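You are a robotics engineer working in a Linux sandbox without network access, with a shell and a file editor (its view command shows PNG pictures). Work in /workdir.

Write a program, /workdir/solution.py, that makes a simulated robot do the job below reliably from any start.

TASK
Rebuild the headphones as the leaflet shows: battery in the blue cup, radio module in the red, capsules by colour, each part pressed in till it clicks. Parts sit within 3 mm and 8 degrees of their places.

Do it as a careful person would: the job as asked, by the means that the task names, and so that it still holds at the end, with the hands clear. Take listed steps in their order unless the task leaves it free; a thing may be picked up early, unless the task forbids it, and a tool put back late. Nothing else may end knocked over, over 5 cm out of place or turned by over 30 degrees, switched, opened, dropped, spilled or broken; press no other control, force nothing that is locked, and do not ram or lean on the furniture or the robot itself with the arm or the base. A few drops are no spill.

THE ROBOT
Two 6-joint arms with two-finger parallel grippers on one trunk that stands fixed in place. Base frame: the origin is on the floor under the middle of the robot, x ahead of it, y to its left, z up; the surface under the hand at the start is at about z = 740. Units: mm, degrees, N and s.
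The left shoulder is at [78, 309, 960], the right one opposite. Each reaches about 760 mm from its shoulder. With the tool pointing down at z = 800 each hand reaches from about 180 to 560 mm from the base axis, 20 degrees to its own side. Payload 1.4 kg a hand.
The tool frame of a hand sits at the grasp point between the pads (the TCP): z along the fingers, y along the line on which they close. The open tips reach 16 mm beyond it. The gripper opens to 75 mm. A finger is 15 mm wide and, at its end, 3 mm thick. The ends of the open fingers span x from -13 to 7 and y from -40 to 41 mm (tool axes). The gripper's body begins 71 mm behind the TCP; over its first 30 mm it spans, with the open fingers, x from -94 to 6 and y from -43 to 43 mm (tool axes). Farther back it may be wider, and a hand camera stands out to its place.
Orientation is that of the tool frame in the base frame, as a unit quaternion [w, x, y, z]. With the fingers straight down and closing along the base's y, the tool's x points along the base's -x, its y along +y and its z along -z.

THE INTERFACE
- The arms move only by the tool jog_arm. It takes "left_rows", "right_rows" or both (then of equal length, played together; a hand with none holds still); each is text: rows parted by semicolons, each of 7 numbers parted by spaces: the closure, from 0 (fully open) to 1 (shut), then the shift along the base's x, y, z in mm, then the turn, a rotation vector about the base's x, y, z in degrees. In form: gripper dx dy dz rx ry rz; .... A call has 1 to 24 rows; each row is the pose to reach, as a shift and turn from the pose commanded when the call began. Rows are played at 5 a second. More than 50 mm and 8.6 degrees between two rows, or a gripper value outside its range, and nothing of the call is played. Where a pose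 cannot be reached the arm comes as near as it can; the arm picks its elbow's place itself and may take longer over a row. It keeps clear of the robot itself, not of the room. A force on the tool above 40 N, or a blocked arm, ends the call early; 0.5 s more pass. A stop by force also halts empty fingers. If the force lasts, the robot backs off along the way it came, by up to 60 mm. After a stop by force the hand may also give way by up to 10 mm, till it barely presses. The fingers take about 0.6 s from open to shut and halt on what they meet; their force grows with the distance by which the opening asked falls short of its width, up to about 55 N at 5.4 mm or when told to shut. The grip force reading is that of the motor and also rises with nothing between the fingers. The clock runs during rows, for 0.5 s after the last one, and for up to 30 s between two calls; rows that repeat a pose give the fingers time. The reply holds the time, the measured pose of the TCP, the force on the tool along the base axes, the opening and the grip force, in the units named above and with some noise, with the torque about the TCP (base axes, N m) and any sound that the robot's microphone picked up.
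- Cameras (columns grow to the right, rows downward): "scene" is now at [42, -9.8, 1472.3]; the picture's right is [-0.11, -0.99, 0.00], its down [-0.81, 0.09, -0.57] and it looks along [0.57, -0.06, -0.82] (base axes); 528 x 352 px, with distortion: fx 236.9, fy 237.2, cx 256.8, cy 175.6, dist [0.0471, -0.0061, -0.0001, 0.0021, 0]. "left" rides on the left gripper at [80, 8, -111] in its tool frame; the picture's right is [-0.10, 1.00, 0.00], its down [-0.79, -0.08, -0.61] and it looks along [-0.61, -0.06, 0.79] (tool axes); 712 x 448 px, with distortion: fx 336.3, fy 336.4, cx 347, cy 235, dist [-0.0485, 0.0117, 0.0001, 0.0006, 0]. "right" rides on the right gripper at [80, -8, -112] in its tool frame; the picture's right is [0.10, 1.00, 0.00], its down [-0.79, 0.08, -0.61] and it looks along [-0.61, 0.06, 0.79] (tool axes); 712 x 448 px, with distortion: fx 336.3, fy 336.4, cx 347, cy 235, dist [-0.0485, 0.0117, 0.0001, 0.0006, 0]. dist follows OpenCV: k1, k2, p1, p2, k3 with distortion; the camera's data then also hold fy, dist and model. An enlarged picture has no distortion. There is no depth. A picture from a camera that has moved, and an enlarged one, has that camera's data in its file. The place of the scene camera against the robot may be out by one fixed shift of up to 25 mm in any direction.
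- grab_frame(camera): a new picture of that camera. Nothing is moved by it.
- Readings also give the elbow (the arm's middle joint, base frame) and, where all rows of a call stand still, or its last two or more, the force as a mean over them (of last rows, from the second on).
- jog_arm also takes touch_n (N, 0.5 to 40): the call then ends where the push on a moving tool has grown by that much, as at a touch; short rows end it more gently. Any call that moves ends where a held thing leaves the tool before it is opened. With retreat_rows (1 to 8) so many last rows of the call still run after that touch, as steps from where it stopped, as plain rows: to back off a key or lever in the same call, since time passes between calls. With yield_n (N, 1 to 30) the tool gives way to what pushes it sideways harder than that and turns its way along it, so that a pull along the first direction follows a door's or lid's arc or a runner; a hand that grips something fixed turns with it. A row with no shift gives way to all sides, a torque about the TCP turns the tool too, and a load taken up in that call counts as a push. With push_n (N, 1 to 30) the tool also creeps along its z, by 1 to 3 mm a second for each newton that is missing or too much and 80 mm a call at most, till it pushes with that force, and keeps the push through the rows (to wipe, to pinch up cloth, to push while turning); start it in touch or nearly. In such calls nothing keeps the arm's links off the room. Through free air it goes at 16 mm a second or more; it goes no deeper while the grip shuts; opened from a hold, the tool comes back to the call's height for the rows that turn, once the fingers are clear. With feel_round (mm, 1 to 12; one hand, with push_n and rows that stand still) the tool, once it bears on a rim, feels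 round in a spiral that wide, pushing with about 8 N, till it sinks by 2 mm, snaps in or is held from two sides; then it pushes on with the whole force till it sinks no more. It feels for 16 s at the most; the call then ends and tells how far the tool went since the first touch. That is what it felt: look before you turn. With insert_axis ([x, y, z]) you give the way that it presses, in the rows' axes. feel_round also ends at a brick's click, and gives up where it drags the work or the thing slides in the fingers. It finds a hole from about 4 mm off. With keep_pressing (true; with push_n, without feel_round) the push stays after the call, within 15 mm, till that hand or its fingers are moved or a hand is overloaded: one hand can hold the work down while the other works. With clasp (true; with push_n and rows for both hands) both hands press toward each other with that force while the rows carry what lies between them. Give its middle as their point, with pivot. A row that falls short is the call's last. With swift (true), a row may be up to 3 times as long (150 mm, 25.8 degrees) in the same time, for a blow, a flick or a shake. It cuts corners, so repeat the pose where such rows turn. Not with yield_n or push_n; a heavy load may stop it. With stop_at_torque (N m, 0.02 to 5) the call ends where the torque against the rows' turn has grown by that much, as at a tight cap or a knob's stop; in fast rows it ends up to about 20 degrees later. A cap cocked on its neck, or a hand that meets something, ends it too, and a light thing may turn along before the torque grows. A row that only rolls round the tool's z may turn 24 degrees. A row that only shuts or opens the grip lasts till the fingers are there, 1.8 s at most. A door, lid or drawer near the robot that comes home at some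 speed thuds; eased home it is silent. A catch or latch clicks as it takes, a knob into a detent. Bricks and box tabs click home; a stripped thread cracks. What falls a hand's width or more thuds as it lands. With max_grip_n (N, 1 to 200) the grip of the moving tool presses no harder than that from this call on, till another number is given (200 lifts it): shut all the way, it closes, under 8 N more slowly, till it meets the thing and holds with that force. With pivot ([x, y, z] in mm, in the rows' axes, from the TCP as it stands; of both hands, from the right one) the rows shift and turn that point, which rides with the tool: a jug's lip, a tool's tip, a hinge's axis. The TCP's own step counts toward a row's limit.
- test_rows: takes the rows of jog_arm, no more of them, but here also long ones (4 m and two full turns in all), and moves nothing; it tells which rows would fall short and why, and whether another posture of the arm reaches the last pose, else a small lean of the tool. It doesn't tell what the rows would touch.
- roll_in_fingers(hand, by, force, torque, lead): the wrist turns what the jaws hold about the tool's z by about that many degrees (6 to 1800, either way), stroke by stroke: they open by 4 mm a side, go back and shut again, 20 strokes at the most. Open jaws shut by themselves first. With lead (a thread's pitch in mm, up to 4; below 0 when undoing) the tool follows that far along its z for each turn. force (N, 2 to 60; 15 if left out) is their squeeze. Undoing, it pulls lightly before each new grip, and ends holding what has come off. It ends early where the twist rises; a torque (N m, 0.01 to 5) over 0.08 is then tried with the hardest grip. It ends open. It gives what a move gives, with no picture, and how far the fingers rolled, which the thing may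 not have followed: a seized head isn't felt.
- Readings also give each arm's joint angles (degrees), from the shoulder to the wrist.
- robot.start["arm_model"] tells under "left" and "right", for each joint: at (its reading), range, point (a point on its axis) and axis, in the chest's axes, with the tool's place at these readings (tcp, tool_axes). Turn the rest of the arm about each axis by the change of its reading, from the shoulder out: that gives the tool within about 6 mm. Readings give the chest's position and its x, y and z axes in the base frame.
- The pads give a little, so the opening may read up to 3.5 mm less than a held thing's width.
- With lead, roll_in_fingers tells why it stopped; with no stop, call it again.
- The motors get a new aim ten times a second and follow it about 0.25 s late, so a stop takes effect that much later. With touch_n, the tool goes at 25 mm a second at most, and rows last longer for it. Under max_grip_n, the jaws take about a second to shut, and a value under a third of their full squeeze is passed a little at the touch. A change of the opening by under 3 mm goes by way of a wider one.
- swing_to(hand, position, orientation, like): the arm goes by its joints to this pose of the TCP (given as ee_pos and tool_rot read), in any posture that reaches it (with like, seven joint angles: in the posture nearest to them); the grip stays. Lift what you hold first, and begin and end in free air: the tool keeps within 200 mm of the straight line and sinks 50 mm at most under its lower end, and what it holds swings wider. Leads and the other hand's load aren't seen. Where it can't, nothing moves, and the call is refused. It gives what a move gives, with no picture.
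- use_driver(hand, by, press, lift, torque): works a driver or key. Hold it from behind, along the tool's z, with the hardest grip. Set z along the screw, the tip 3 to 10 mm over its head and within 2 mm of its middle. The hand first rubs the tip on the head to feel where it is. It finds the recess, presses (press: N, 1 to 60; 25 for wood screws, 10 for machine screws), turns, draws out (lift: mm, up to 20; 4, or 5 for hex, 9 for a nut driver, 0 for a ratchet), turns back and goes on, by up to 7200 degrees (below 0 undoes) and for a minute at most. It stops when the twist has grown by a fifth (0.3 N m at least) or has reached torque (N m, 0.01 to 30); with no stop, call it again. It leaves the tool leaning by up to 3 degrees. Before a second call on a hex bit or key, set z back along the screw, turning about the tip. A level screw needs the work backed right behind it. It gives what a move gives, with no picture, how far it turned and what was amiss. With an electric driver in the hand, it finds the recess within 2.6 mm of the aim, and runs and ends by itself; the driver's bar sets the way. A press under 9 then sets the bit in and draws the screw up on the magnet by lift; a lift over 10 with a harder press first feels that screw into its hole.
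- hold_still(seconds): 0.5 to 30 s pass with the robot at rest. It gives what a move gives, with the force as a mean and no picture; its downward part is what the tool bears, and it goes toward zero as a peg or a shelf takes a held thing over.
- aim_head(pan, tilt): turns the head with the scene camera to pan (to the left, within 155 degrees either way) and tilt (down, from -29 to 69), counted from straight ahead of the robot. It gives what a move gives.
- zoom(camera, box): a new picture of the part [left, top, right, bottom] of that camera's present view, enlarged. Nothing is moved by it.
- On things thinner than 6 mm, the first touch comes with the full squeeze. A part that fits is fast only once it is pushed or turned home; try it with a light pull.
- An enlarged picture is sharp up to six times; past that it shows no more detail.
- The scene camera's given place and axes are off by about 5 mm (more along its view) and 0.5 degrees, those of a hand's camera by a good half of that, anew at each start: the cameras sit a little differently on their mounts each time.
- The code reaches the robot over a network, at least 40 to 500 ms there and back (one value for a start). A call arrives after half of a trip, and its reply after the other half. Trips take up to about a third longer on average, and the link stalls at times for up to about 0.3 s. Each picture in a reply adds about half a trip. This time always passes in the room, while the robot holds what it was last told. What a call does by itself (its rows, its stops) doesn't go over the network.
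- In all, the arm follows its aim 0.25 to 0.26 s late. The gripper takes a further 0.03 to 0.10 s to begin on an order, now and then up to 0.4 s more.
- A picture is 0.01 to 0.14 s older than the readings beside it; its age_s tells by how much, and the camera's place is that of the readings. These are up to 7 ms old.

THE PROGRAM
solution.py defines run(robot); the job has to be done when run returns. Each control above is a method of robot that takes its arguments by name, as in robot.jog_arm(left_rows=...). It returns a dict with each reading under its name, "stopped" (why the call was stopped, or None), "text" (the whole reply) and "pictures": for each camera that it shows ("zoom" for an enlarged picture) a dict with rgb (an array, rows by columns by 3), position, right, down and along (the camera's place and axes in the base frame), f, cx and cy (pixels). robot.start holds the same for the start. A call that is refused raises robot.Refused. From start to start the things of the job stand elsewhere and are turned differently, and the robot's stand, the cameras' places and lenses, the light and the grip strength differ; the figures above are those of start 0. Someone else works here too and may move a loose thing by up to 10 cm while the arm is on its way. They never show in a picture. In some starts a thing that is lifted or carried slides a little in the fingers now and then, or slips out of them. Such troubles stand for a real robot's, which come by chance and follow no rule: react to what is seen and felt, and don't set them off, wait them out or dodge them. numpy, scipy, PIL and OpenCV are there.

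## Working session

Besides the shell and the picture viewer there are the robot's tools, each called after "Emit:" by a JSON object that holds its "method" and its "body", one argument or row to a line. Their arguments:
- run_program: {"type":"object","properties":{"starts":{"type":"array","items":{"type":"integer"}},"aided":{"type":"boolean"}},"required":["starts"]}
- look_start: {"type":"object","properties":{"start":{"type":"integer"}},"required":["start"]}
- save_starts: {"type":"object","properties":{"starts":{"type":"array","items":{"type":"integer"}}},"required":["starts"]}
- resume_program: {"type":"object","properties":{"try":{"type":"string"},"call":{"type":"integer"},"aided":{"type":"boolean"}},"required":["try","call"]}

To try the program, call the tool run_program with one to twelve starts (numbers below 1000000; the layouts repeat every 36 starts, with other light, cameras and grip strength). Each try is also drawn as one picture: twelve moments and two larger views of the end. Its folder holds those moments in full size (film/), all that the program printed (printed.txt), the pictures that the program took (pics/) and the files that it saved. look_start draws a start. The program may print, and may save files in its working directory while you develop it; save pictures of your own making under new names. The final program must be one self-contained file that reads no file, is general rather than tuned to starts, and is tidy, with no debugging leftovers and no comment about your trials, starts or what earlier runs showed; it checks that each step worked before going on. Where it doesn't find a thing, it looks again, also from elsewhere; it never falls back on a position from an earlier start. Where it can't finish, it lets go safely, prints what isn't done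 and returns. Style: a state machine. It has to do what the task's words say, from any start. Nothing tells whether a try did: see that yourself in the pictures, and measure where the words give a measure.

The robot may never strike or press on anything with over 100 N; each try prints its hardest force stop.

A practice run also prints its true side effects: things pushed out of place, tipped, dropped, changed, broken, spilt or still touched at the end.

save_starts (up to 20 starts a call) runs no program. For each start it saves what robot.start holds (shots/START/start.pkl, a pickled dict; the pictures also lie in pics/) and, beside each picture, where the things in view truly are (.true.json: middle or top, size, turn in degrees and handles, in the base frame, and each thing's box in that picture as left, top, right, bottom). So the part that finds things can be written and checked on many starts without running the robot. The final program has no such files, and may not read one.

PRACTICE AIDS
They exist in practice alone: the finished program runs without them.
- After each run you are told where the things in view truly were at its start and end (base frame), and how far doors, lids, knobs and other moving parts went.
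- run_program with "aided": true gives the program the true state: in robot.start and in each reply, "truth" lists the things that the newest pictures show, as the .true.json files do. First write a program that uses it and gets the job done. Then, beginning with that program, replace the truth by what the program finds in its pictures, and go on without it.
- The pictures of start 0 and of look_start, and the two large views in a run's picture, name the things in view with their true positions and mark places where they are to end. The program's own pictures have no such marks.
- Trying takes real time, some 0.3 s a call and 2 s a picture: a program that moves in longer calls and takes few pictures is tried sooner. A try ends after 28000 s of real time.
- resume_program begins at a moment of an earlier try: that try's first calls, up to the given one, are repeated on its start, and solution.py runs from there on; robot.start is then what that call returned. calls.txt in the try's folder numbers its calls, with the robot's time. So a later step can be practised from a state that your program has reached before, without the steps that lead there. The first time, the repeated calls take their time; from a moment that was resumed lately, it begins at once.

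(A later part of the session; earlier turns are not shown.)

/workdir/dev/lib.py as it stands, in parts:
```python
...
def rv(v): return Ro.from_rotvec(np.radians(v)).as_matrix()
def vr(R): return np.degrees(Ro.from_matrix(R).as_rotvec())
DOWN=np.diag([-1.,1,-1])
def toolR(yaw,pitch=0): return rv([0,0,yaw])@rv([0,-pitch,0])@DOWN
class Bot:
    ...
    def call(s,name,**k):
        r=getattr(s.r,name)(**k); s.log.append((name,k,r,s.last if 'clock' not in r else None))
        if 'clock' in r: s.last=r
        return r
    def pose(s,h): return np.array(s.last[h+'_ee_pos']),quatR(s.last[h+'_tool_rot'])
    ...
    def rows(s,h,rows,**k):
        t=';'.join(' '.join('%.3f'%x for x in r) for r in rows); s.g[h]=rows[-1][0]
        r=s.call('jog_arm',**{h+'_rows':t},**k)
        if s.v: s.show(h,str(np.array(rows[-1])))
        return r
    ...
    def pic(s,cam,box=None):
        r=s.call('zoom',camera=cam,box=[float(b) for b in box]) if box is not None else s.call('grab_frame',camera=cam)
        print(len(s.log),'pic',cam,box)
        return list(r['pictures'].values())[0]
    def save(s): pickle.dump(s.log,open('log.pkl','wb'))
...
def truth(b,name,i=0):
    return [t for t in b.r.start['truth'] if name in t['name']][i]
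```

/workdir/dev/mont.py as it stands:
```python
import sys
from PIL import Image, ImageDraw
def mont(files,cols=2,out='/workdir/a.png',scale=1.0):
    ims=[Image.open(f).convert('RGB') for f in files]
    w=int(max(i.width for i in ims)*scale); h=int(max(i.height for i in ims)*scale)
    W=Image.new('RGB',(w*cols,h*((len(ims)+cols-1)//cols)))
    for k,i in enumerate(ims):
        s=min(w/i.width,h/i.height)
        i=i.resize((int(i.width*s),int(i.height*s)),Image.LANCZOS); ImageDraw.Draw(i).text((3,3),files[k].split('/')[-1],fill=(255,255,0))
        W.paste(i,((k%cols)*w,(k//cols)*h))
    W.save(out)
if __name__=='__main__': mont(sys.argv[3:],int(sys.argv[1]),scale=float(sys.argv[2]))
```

View /workdir/a.png

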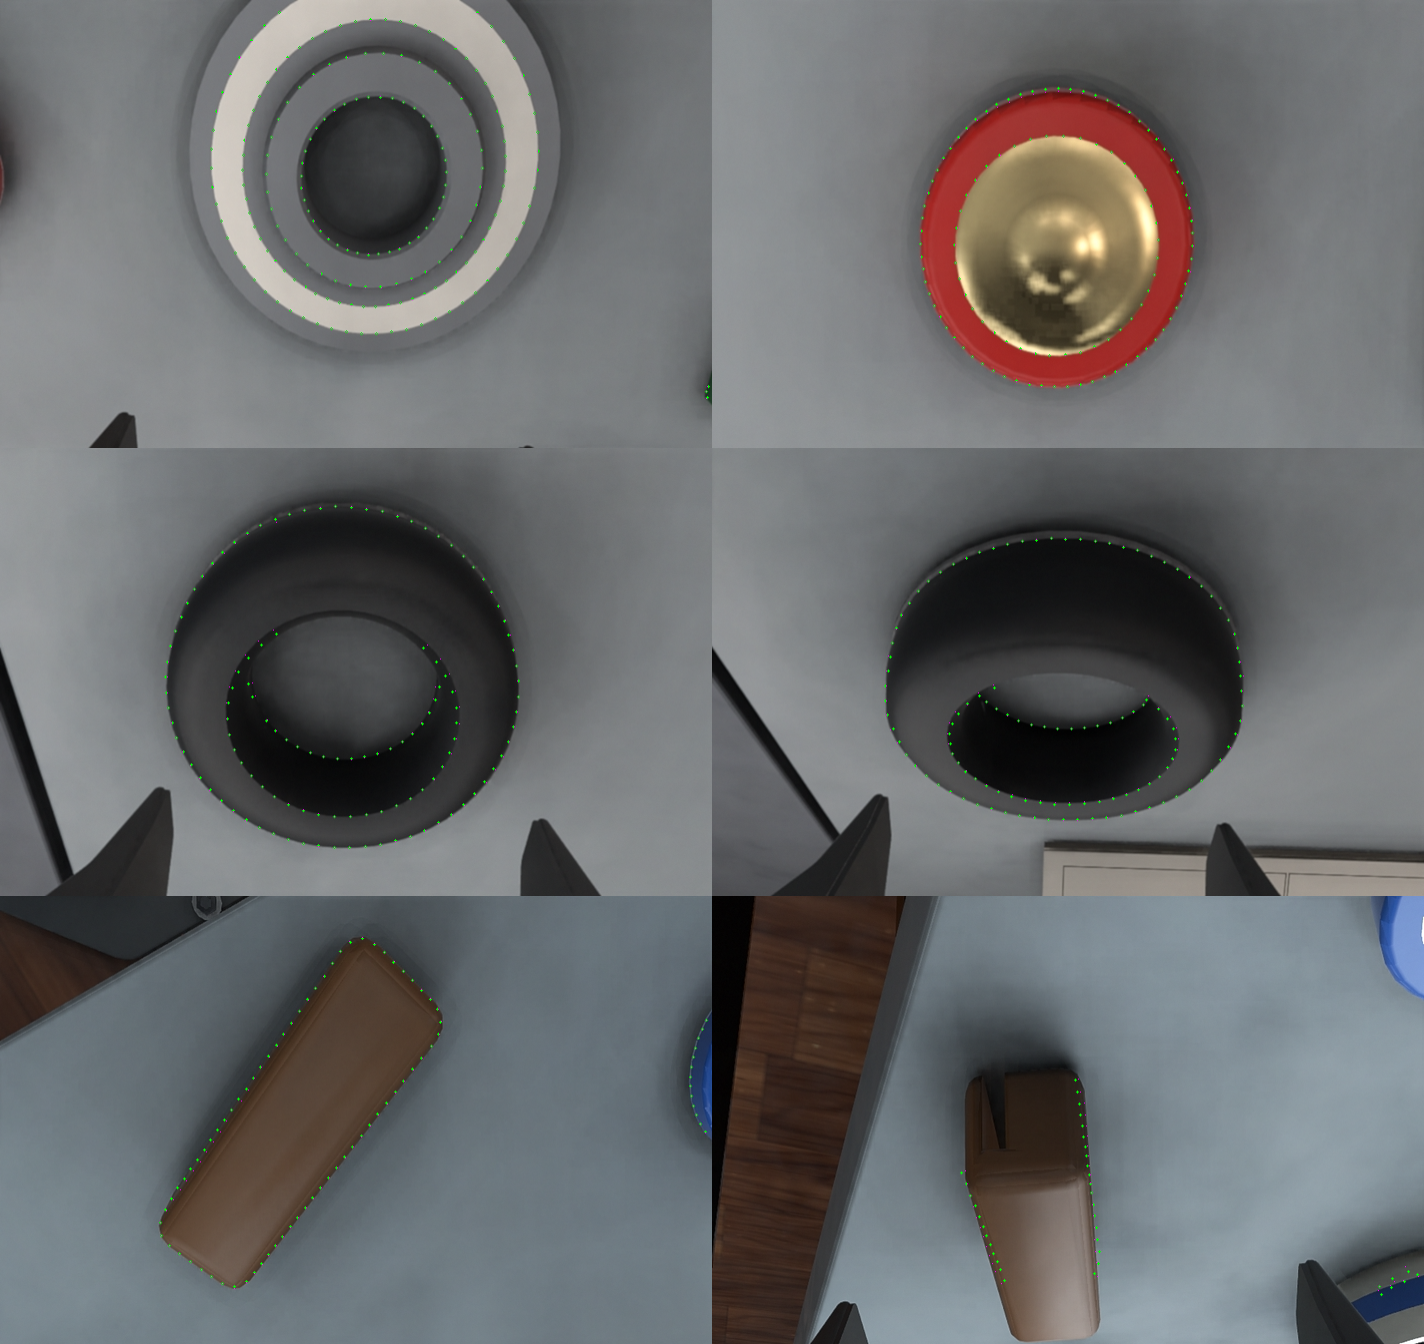

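```bash
cd /workdir; cat >> dev/lib.py <<'EOF'
SH={'left':np.array([60.,300,960]),'right':np.array([60.,-300,960])}
def ik(h,p,R):
    W=p-166.3*R[:,2]-44*R[:,0]-SH[h]; az=np.arctan2(W[1],W[0]); er=np.array([np.cos(az),np.sin(az),0]); et=np.array([-er[1],er[0],0])
    z=R[:,2]; side=np.arcsin(z@et); psi=np.arctan2(z@er,-z[2])
    r=W@er-20-74*np.sin(psi); hh=W[2]+74*np.cos(psi); D=np.hypot(r,hh)
    if D>516: return None
    q2=np.degrees(np.arctan2(r,hh)-np.arccos((264**2+D*D-252.2**2)/(2*264*D))); q4=np.degrees(np.arccos((D*D-264**2-252.2**2)/(2*264*252.2)))+13.77
    fw=np.cos(psi)*er+np.array([0,0,np.sin(psi)])
    j6=np.degrees(np.arctan2(-R[:,1]@fw,-R[:,0]@fw))
    return np.array([np.degrees(az),q2,q4,180-np.degrees(psi)-q2-q4,np.degrees(side),j6,D])
def feas(h,p,R):
    q=ik(h,p,R); return q is not None and q[6]<505 and q[2]<150 and q[3]<84 and abs(q[5])<110
def cyl(h,p,R):
    d=p-SH[h]; az=np.degrees(np.arctan2(d[1],d[0])); y,pi,ro=Ro.from_matrix(R@DOWN).as_euler('ZYX',degrees=True)
    return np.array([az,np.hypot(d[0],d[1]),p[2],(y-az+180)%360-180,pi,ro])
def uncyl(h,c):
    a=np.radians(c[0]); return np.array([SH[h][0]+c[1]*np.cos(a),SH[h][1]+c[1]*np.sin(a),c[2]]),Ro.from_euler('ZYX',[c[0]+c[3],c[4],c[5]],degrees=True).as_matrix()@DOWN
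def travel(b,h,p,R,step=30,hold=1):
    if not hasattr(b,'aim'): b.aim={}
    p0,R0=b.aim.get(h) or b.pose(h); c0,c1=cyl(h,p0,R0),cyl(h,np.array(p,float),R); d=c1-c0
    n=int(max(1,np.ceil(np.linalg.norm(p-p0)*1.2/step),np.ceil((abs(d[0]+d[3])+abs(d[4])+abs(d[5]))/7.5)))
    path=[uncyl(h,c0+d*min(1,(i+1)/n)) for i in range(n+hold)]
    while path:
        part,path=path[:20],path[20:]
        b.rows(h,[[b.g[h],*(a-p0),*vr(A@R0.T)] for a,A in part]); p0,R0=part[-1]
    b.aim[h]=(p0,R0)
EOF
cat > solution.py <<'EOF'
import sys; sys.path.insert(0,'/workdir/dev')
from lib import *
def run(robot):
    b=Bot(robot); b.v=False; rs=np.random.default_rng(1)
    F=truth(b,'frame'); c=np.array(F['centre'])+rv([0,0,F['yaw']])@[0,-56,0]; aims=[]
    def park(h):
        s=1 if h=='left' else -1
        p,R=b.aim[h] if h in getattr(b,'aim',{}) else b.pose(h)
        travel(b,h,np.array([250,520*s,940.]),toolR(45*s))
    park('left'); park('right')
    b.call('aim_head',pan=0,tilt=57); b.pic('scene'); b.pic('scene',[130,100,400,280]); b.pic('scene',[130,110,280,210]); 
    for h in('right','left'):
        k=0
        while k<16:
            R=toolR(rs.uniform(-130,130),rs.uniform(-5,28)); p=c+[rs.uniform(-130,60),rs.uniform(-130,130),rs.uniform(60,150)]
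            if not feas(h,p,R) or p[2]+111*-R[2,2]+80*R[2,0]<860: continue
            cam=p+R@[80,0,-111]; al=R@[-.61,0,.79]; d=(c-cam)/np.linalg.norm(c-cam)
            if d@al<0.85 or d@(R@[-.79,0,-.61])>-0.1: continue
            k+=1; travel(b,h,p,R,hold=2); b.pic(h); aims.append((len(b.log),h,p,R))
            for j in range(3):
                p=p+(rs.normal(size=3)*3 if j<2 else [0,0,-12]); travel(b,h,p,R,step=4,hold=1); b.pic(h); aims.append((len(b.log),h,p,R))
        park(h)
    b.save(); pickle.dump((aims,robot.start),open('aims.pkl','wb'))
EOF
```

```text
(no output)
```

Emit:
{"method": "run_program", "body": {
  "starts": [0,5,7],
  "aided": true
}}

```text
start 0: the program ran to its end; ended at 283 s after 272 calls; force stops 0; side effects: none; picture: runs/010_start0/film.png
truly, at the start (base frame, mm): bare headphone frame middle [492.0, -20.0, 753.0], turned -84.0 degrees; headphone battery middle [446.0, 140.0, 746.0], turned 76.0 degrees; radio module middle [340.0, -41.0, 746.0], turned 5.0 degrees; baffle ring middle [427.0, 242.0, 748.0], turned 85.0 degrees; blue speaker capsule middle [324.0, 166.0, 748.0], turned 100.0 degrees; ear pad middle [588.0, 228.0, 753.0], turned -101.0 degrees; baffle ring middle [302.0, -152.0, 748.0], turned 174.0 degrees; red speaker capsule middle [304.0, -260.0, 748.0], turned -129.0 degrees; ear pad middle [564.0, -249.0, 753.0], turned -158.0 degrees; headband cushion middle [289.0, 63.0, 753.0], turned 115.0 degrees; wheelhouse roof middle [445.0, -422.0, 751.0], turned -70.0 degrees; blue tape gun middle [464.0, 399.0, 769.0], turned 10.0 degrees; brown carton right bottom flap middle [360.0, 610.0, 744.0], turned to -0.0 degrees (shut 90.0, open 0.0); brown carton back bottom flap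 middle [356.0, 640.0, 751.0], turned to 0.0 degrees (shut 90.0, open 0.0); wheelhouse middle [430.0, -495.0, 755.0], turned -105.0 degrees; brown carton right wall middle [440.0, 610.0, 744.0], turned to 2.0 degrees (shut 90.0, open 0.0)
truly, at the end (base frame, mm): bare headphone frame middle [492.0, -20.0, 753.0], turned -84.0 degrees; headphone battery middle [446.0, 140.0, 746.0], turned 76.0 degrees; radio module middle [340.0, -41.0, 746.0], turned 5.0 degrees; baffle ring middle [427.0, 242.0, 748.0], turned 85.0 degrees; blue speaker capsule middle [324.0, 166.0, 748.0], turned 100.0 degrees; ear pad middle [588.0, 228.0, 753.0], turned -101.0 degrees; baffle ring middle [302.0, -152.0, 748.0], turned 174.0 degrees; red speaker capsule middle [304.0, -260.0, 748.0], turned -129.0 degrees; ear pad middle [564.0, -249.0, 753.0], turned -158.0 degrees; headband cushion middle [289.0, 63.0, 753.0], turned 115.0 degrees; brown carton right bottom flap middle [360.0, 610.0, 744.0], turned to -0.0 degrees (shut 90.0, open 0.0); brown carton back bottom flap middle [356.0, 640.0, 751.0], turned to 0.0 degrees (shut 90.0, open 0.0); wheelhouse middle [430.0, -495.0, 755.0], turned -105.0 degrees; wheelhouse roof middle [445.0, -422.0, 751.0], turned -70.0 degrees; brown carton right wall middle [440.0, 610.0, 744.0], turned to 2.0 degrees (shut 90.0, open 0.0); brown carton back wall middle [440.0, 640.0, 751.0], turned to 178.0 degrees (shut 90.0, open 0.0)
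truly, parts that move: brown carton right bottom flap turns from 90 (shut) to 0 (open) degrees: -0 at the start, -0 to -0 on the way, -0 at the end; brown carton back bottom flap turns from 90 (shut) to 0 (open) degrees: 0 at the start, 0 to 0 on the way, 0 at the end; brown carton right wall turns from 90 (shut) to 0 (open) degrees: 2 at the start, 2 to 2 on the way, 2 at the end; brown carton back wall turns from 90 (shut) to 0 (open) degrees: 178 at the start, 178 to 178 on the way, 178 at the end; brown carton front bottom flap turns from 90 (shut) to 0 (open) degrees: 0 at the start, 0 to 0 on the way, 0 at the end
4 pic scene None
5 pic scene [130, 100, 400, 280]
6 pic scene [130, 110, 280, 210]
9 pic right None
11 pic right None
13 pic right None
15 pic right None
17 pic right None
19 pic right None
21 pic right None
23 pic right None
25 pic right None
27 pic right None
29 pic right None
31 pic right None
33 pic right None
35 pic right None
37 pic right None
39 pic right None
41 pic right None
43 pic right None
45 pic right None
47 pic right None
49 pic right None
51 pic right None
53 pic right None
55 pic right None
57 pic right None
59 pic right None
61 pic right None
63 pic right None
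65 pic right None
67 pic right None
69 pic right None
71 pic right None
73 pic right None
75 pic right None
77 pic right None
79 pic right None
82 pic right None
84 pic right None
86 pic right None
88 pic right None
90 pic right None
92 pic right None
94 pic right None
96 pic right None
98 pic right None
100 pic right None
102 pic right None
104 pic right None
106 pic right None
108 pic right None
110 pic right None
112 pic right None
115 pic right None
117 pic right None
119 pic right None
121 pic right None
123 pic right None
125 pic right None
127 pic right None
129 pic right None
131 pic right None
133 pic right None
135 pic right None
137 pic right None
141 pic left None
143 pic left None
145 pic left None
147 pic left None
149 pic left None
151 pic left None
153 pic left None
155 pic left None
158 pic left None
160 pic left None
162 pic left None
164 pic left None
166 pic left None
168 pic left None
170 pic left None
172 pic left None
174 pic left None
176 pic left None
178 pic left None
180 pic left None
182 pic left None
184 pic left None
186 pic left None
188 pic left None
190 pic left None
192 pic left None
194 pic left None
196 pic left None
199 pic left None
201 pic left None
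203 pic left None
205 pic left None
207 pic left None
209 pic left None
211 pic left None
213 pic left None
215 pic left None
217 pic left None
219 pic left None
221 pic left None
223 pic left None
225 pic left None
227 pic left None
229 pic left None
231 pic left None
233 pic left None
235 pic left None
237 pic left None
239 pic left None
241 pic left None
243 pic left None
245 pic left None
248 pic left None
250 pic left None
252 pic left None
254 pic left None
256 pic left None
258 pic left None
260 pic left None
262 pic left None
264 pic left None
266 pic left None
268 pic left None
270 pic left None

start 5: the program ran to its end; ended at 311 s after 271 calls; force stops 0; side effects: none; picture: runs/010_start5/film.png
truly, at the start (base frame, mm): bare headphone frame middle [478.0, 28.0, 753.0], turned -83.0 degrees; headphone battery middle [234.0, 188.0, 746.0], turned -86.0 degrees; radio module middle [285.0, -23.0, 746.0], turned 115.0 degrees; baffle ring middle [403.0, 270.0, 748.0], turned -106.0 degrees; blue speaker capsule middle [293.0, 266.0, 748.0], turned 142.0 degrees; ear pad middle [535.0, 272.0, 753.0], turned -93.0 degrees; baffle ring middle [358.0, -190.0, 748.0], turned 118.0 degrees; red speaker capsule middle [251.0, -189.0, 748.0], turned 78.0 degrees; ear pad middle [482.0, -187.0, 753.0], turned -5.0 degrees; headband cushion middle [274.0, 61.0, 753.0], turned 178.0 degrees; wheelhouse roof middle [395.0, -322.0, 751.0], turned -70.0 degrees; wheelhouse middle [380.0, -395.0, 755.0], turned -105.0 degrees; deckhouse middle [525.0, -365.0, 755.0], turned -28.0 degrees
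truly, at the end (base frame, mm): bare headphone frame middle [478.0, 28.0, 753.0], turned -83.0 degrees; headphone battery middle [234.0, 188.0, 746.0], turned -86.0 degrees; radio module middle [285.0, -23.0, 746.0], turned 115.0 degrees; baffle ring middle [403.0, 270.0, 748.0], turned -106.0 degrees; blue speaker capsule middle [293.0, 266.0, 748.0], turned 142.0 degrees; ear pad middle [535.0, 272.0, 753.0], turned -93.0 degrees; baffle ring middle [358.0, -190.0, 748.0], turned 118.0 degrees; red speaker capsule middle [251.0, -189.0, 748.0], turned 78.0 degrees; ear pad middle [482.0, -187.0, 753.0], turned -5.0 degrees; headband cushion middle [274.0, 61.0, 753.0], turned 178.0 degrees; wheelhouse middle [380.0, -395.0, 755.0], turned -105.0 degrees; blue tape gun middle [414.0, 499.0, 769.0], turned 10.0 degrees; model sea base middle [422.0, -620.0, 756.0], turned -90.0 degrees; wheelhouse roof middle [395.0, -322.0, 751.0], turned -70.0 degrees; brown carton back bottom flap middle [306.0, 740.0, 751.0], turned to 0.0 degrees (shut 90.0, open 0.0); brown carton back wall middle [390.0, 740.0, 751.0], turned to 178.0 degrees (shut 90.0, open 0.0)
truly, parts that move: brown carton back bottom flap turns from 90 (shut) to 0 (open) degrees: 0 at the start, 0 to 0 on the way, 0 at the end; brown carton back wall turns from 90 (shut) to 0 (open) degrees: 178 at the start, 178 to 178 on the way, 178 at the end; brown carton back top flap turns from 90 (shut) to 0 (open) degrees: 0 at the start, 0 to 0 on the way, 0 at the end; brown carton right wall turns from 90 (shut) to 0 (open) degrees: 2 at the start, 2 to 2 on the way, 2 at the end; brown carton right bottom flap turns from 90 (shut) to 0 (open) degrees: -0 at the start, -0 to -0 on the way, -0 at the end
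4 pic scene None
5 pic scene [130, 100, 400, 280]
6 pic scene [130, 110, 280, 210]
9 pic right None
11 pic right None
13 pic right None
15 pic right None
17 pic right None
19 pic right None
21 pic right None
23 pic right None
25 pic right None
27 pic right None
29 pic right None
31 pic right None
33 pic right None
35 pic right None
37 pic right None
39 pic right None
41 pic right None
43 pic right None
45 pic right None
47 pic right None
49 pic right None
51 pic right None
53 pic right None
55 pic right None
57 pic right None
59 pic right None
61 pic right None
63 pic right None
65 pic right None
67 pic right None
69 pic right None
71 pic right None
73 pic right None
75 pic right None
77 pic right None
79 pic right None
82 pic right None
84 pic right None
86 pic right None
88 pic right None
90 pic right None
92 pic right None
94 pic right None
96 pic right None
98 pic right None
100 pic right None
102 pic right None
104 pic right None
106 pic right None
108 pic right None
110 pic right None
112 pic right None
114 pic right None
116 pic right None
118 pic right None
120 pic right None
122 pic right None
124 pic right None
126 pic right None
128 pic right None
130 pic right None
132 pic right None
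134 pic right None
136 pic right None
140 pic left None
142 pic left None
144 pic left None
146 pic left None
148 pic left None
150 pic left None
152 pic left None
154 pic left None
157 pic left None
159 pic left None
161 pic left None
163 pic left None
165 pic left None
167 pic left None
169 pic left None
171 pic left None
173 pic left None
175 pic left None
177 pic left None
179 pic left None
181 pic left None
183 pic left None
185 pic left None
187 pic left None
189 pic left None
191 pic left None
193 pic left None
195 pic left None
198 pic left None
200 pic left None
202 pic left None
204 pic left None
206 pic left None
208 pic left None
210 pic left None
212 pic left None
214 pic left None
216 pic left None
218 pic left None
220 pic left None
222 pic left None
224 pic left None
226 pic left None
228 pic left None
230 pic left None
232 pic left None
234 pic left None
236 pic left None
238 pic left None
240 pic left None
242 pic left None
244 pic left None
247 pic left None
249 pic left None
251 pic left None
253 pic left None
255 pic left None
257 pic left None
259 pic left None
261 pic left None
263 pic left None
265 pic left None
267 pic left None
269 pic left None

start 7: the program ran to its end; ended at 277 s after 271 calls; force stops 0; side effects: none; picture: runs/010_start7/film.png
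truly, at the start (base frame, mm): bare headphone frame middle [514.0, -50.0, 753.0], turned -84.0 degrees; headphone battery middle [331.0, -4.0, 746.0], turned -142.0 degrees; radio module middle [375.0, -165.0, 746.0], turned 80.0 degrees; baffle ring middle [459.0, 182.0, 748.0], turned 180.0 degrees; blue speaker capsule middle [368.0, 90.0, 748.0], turned 0.0 degrees; ear pad middle [576.0, 235.0, 753.0], turned -11.0 degrees; baffle ring middle [478.0, -237.0, 748.0], turned -99.0 degrees; red speaker capsule middle [372.0, -252.0, 748.0], turned -126.0 degrees; ear pad middle [625.0, -270.0, 753.0], turned -94.0 degrees; headband cushion middle [339.0, -103.0, 753.0], turned 179.0 degrees; wheelhouse roof middle [495.0, -422.0, 751.0], turned -70.0 degrees; wheelhouse middle [480.0, -495.0, 755.0], turned -105.0 degrees
truly, at the end (base frame, mm): bare headphone frame middle [514.0, -50.0, 753.0], turned -84.0 degrees; headphone battery middle [331.0, -4.0, 746.0], turned -142.0 degrees; radio module middle [375.0, -165.0, 746.0], turned 80.0 degrees; baffle ring middle [459.0, 182.0, 748.0], turned 180.0 degrees; blue speaker capsule middle [368.0, 90.0, 748.0], turned 0.0 degrees; ear pad middle [576.0, 235.0, 753.0], turned -11.0 degrees; baffle ring middle [478.0, -237.0, 748.0], turned -99.0 degrees; red speaker capsule middle [372.0, -252.0, 748.0], turned -126.0 degrees; ear pad middle [625.0, -270.0, 753.0], turned -94.0 degrees; headband cushion middle [339.0, -103.0, 753.0], turned 179.0 degrees; brown carton back bottom flap middle [406.0, 640.0, 751.0], turned to 0.0 degrees (shut 90.0, open 0.0); wheelhouse middle [480.0, -495.0, 755.0], turned -105.0 degrees; brown carton back wall middle [490.0, 640.0, 751.0], turned to 178.0 degrees (shut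 90.0, open 0.0); wheelhouse roof middle [495.0, -422.0, 751.0], turned -70.0 degrees; blue tape gun middle [514.0, 399.0, 769.0], turned 10.0 degrees; brown carton front bottom flap middle [406.0, 780.0, 742.0], turned to 0.0 degrees (shut 90.0, open 0.0)
truly, parts that move: brown carton right wall turns from 90 (shut) to 0 (open) degrees: 2 at the start, 2 to 2 on the way, 2 at the end; brown carton back wall turns from 90 (shut) to 0 (open) degrees: 178 at the start, 178 to 178 on the way, 178 at the end; brown carton front bottom flap turns from 90 (shut) to 0 (open) degrees: 0 at the start, 0 to 0 on the way, 0 at the end; brown carton left bottom flap turns from 90 (shut) to 0 (open) degrees: 0 at the start, 0 to 0 on the way, 0 at the end; brown carton back bottom flap turns from 90 (shut) to 0 (open) degrees: 0 at the start, 0 to 0 on the way, 0 at the end; brown carton right bottom flap turns from 90 (shut) to 0 (open) degrees: -0 at the start, -0 to -0 on the way, -0 at the end
5 pic scene None
6 pic scene [130, 100, 400, 280]
7 pic scene [130, 110, 280, 210]
10 pic right None
12 pic right None
14 pic right None
16 pic right None
18 pic right None
20 pic right None
22 pic right None
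24 pic right None
26 pic right None
28 pic right None
30 pic right None
32 pic right None
34 pic right None
36 pic right None
38 pic right None
40 pic right None
42 pic right None
44 pic right None
46 pic right None
48 pic right None
50 pic right None
52 pic right None
54 pic right None
56 pic right None
58 pic right None
60 pic right None
62 pic right None
64 pic right None
66 pic right None
68 pic right None
70 pic right None
72 pic right None
74 pic right None
76 pic right None
78 pic right None
80 pic right None
83 pic right None
85 pic right None
87 pic right None
89 pic right None
91 pic right None
93 pic right None
95 pic right None
97 pic right None
99 pic right None
101 pic right None
103 pic right None
105 pic right None
107 pic right None
109 pic right None
111 pic right None
113 pic right None
115 pic right None
117 pic right None
119 pic right None
121 pic right None
123 pic right None
125 pic right None
127 pic right None
129 pic right None
131 pic right None
133 pic right None
135 pic right None
137 pic right None
142 pic left None
144 pic left None
146 pic left None
148 pic left None
150 pic left None
152 pic left None
154 pic left None
156 pic left None
158 pic left None
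160 pic left None
162 pic left None
164 pic left None
166 pic left None
168 pic left None
170 pic left None
172 pic left None
174 pic left None
176 pic left None
178 pic left None
180 pic left None
182 pic left None
184 pic left None
186 pic left None
188 pic left None
190 pic left None
192 pic left None
194 pic left None
196 pic left None
198 pic left None
200 pic left None
202 pic left None
204 pic left None
206 pic left None
208 pic left None
210 pic left None
212 pic left None
215 pic left None
217 pic left None
219 pic left None
221 pic left None
223 pic left None
225 pic left None
227 pic left None
229 pic left None
231 pic left None
233 pic left None
235 pic left None
237 pic left None
239 pic left None
241 pic left None
243 pic left None
245 pic left None
247 pic left None
249 pic left None
251 pic left None
253 pic left None
255 pic left None
257 pic left None
259 pic left None
261 pic left None
263 pic left None
265 pic left None
267 pic left None
269 pic left None
```

```bash
cd /workdir; ls runs; ls -la --time-style=full-iso runs/01*/{solution.py,log.pkl}; python3 dev/mont.py 3 1 $(for d in runs/01[0-2]*; do ls $d/pics/*{scene,zoom}.png | tail -3; done)
```

```text
001_start0
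004_start0
005_start0
006_start0
007_start0
008_start0
009_start0
010_start0
010_start5
010_start7
-rw-r--r-- 1 agent agent 125262473 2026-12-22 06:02:08.532570006 +0000 runs/010_start0/log.pkl
-rw-r--r-- 1 agent agent      1299 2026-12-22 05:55:58.624356029 +0000 runs/010_start0/solution.py
-rw-r--r-- 1 agent agent 125236284 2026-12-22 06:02:21.824570566 +0000 runs/010_start5/log.pkl
-rw-r--r-- 1 agent agent      1299 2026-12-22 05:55:57.972836323 +0000 runs/010_start5/solution.py
-rw-r--r-- 1 agent agent 125239676 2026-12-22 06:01:57.892569557 +0000 runs/010_start7/log.pkl
-rw-r--r-- 1 agent agent      1299 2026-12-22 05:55:56.625175079 +0000 runs/010_start7/solution.py
```

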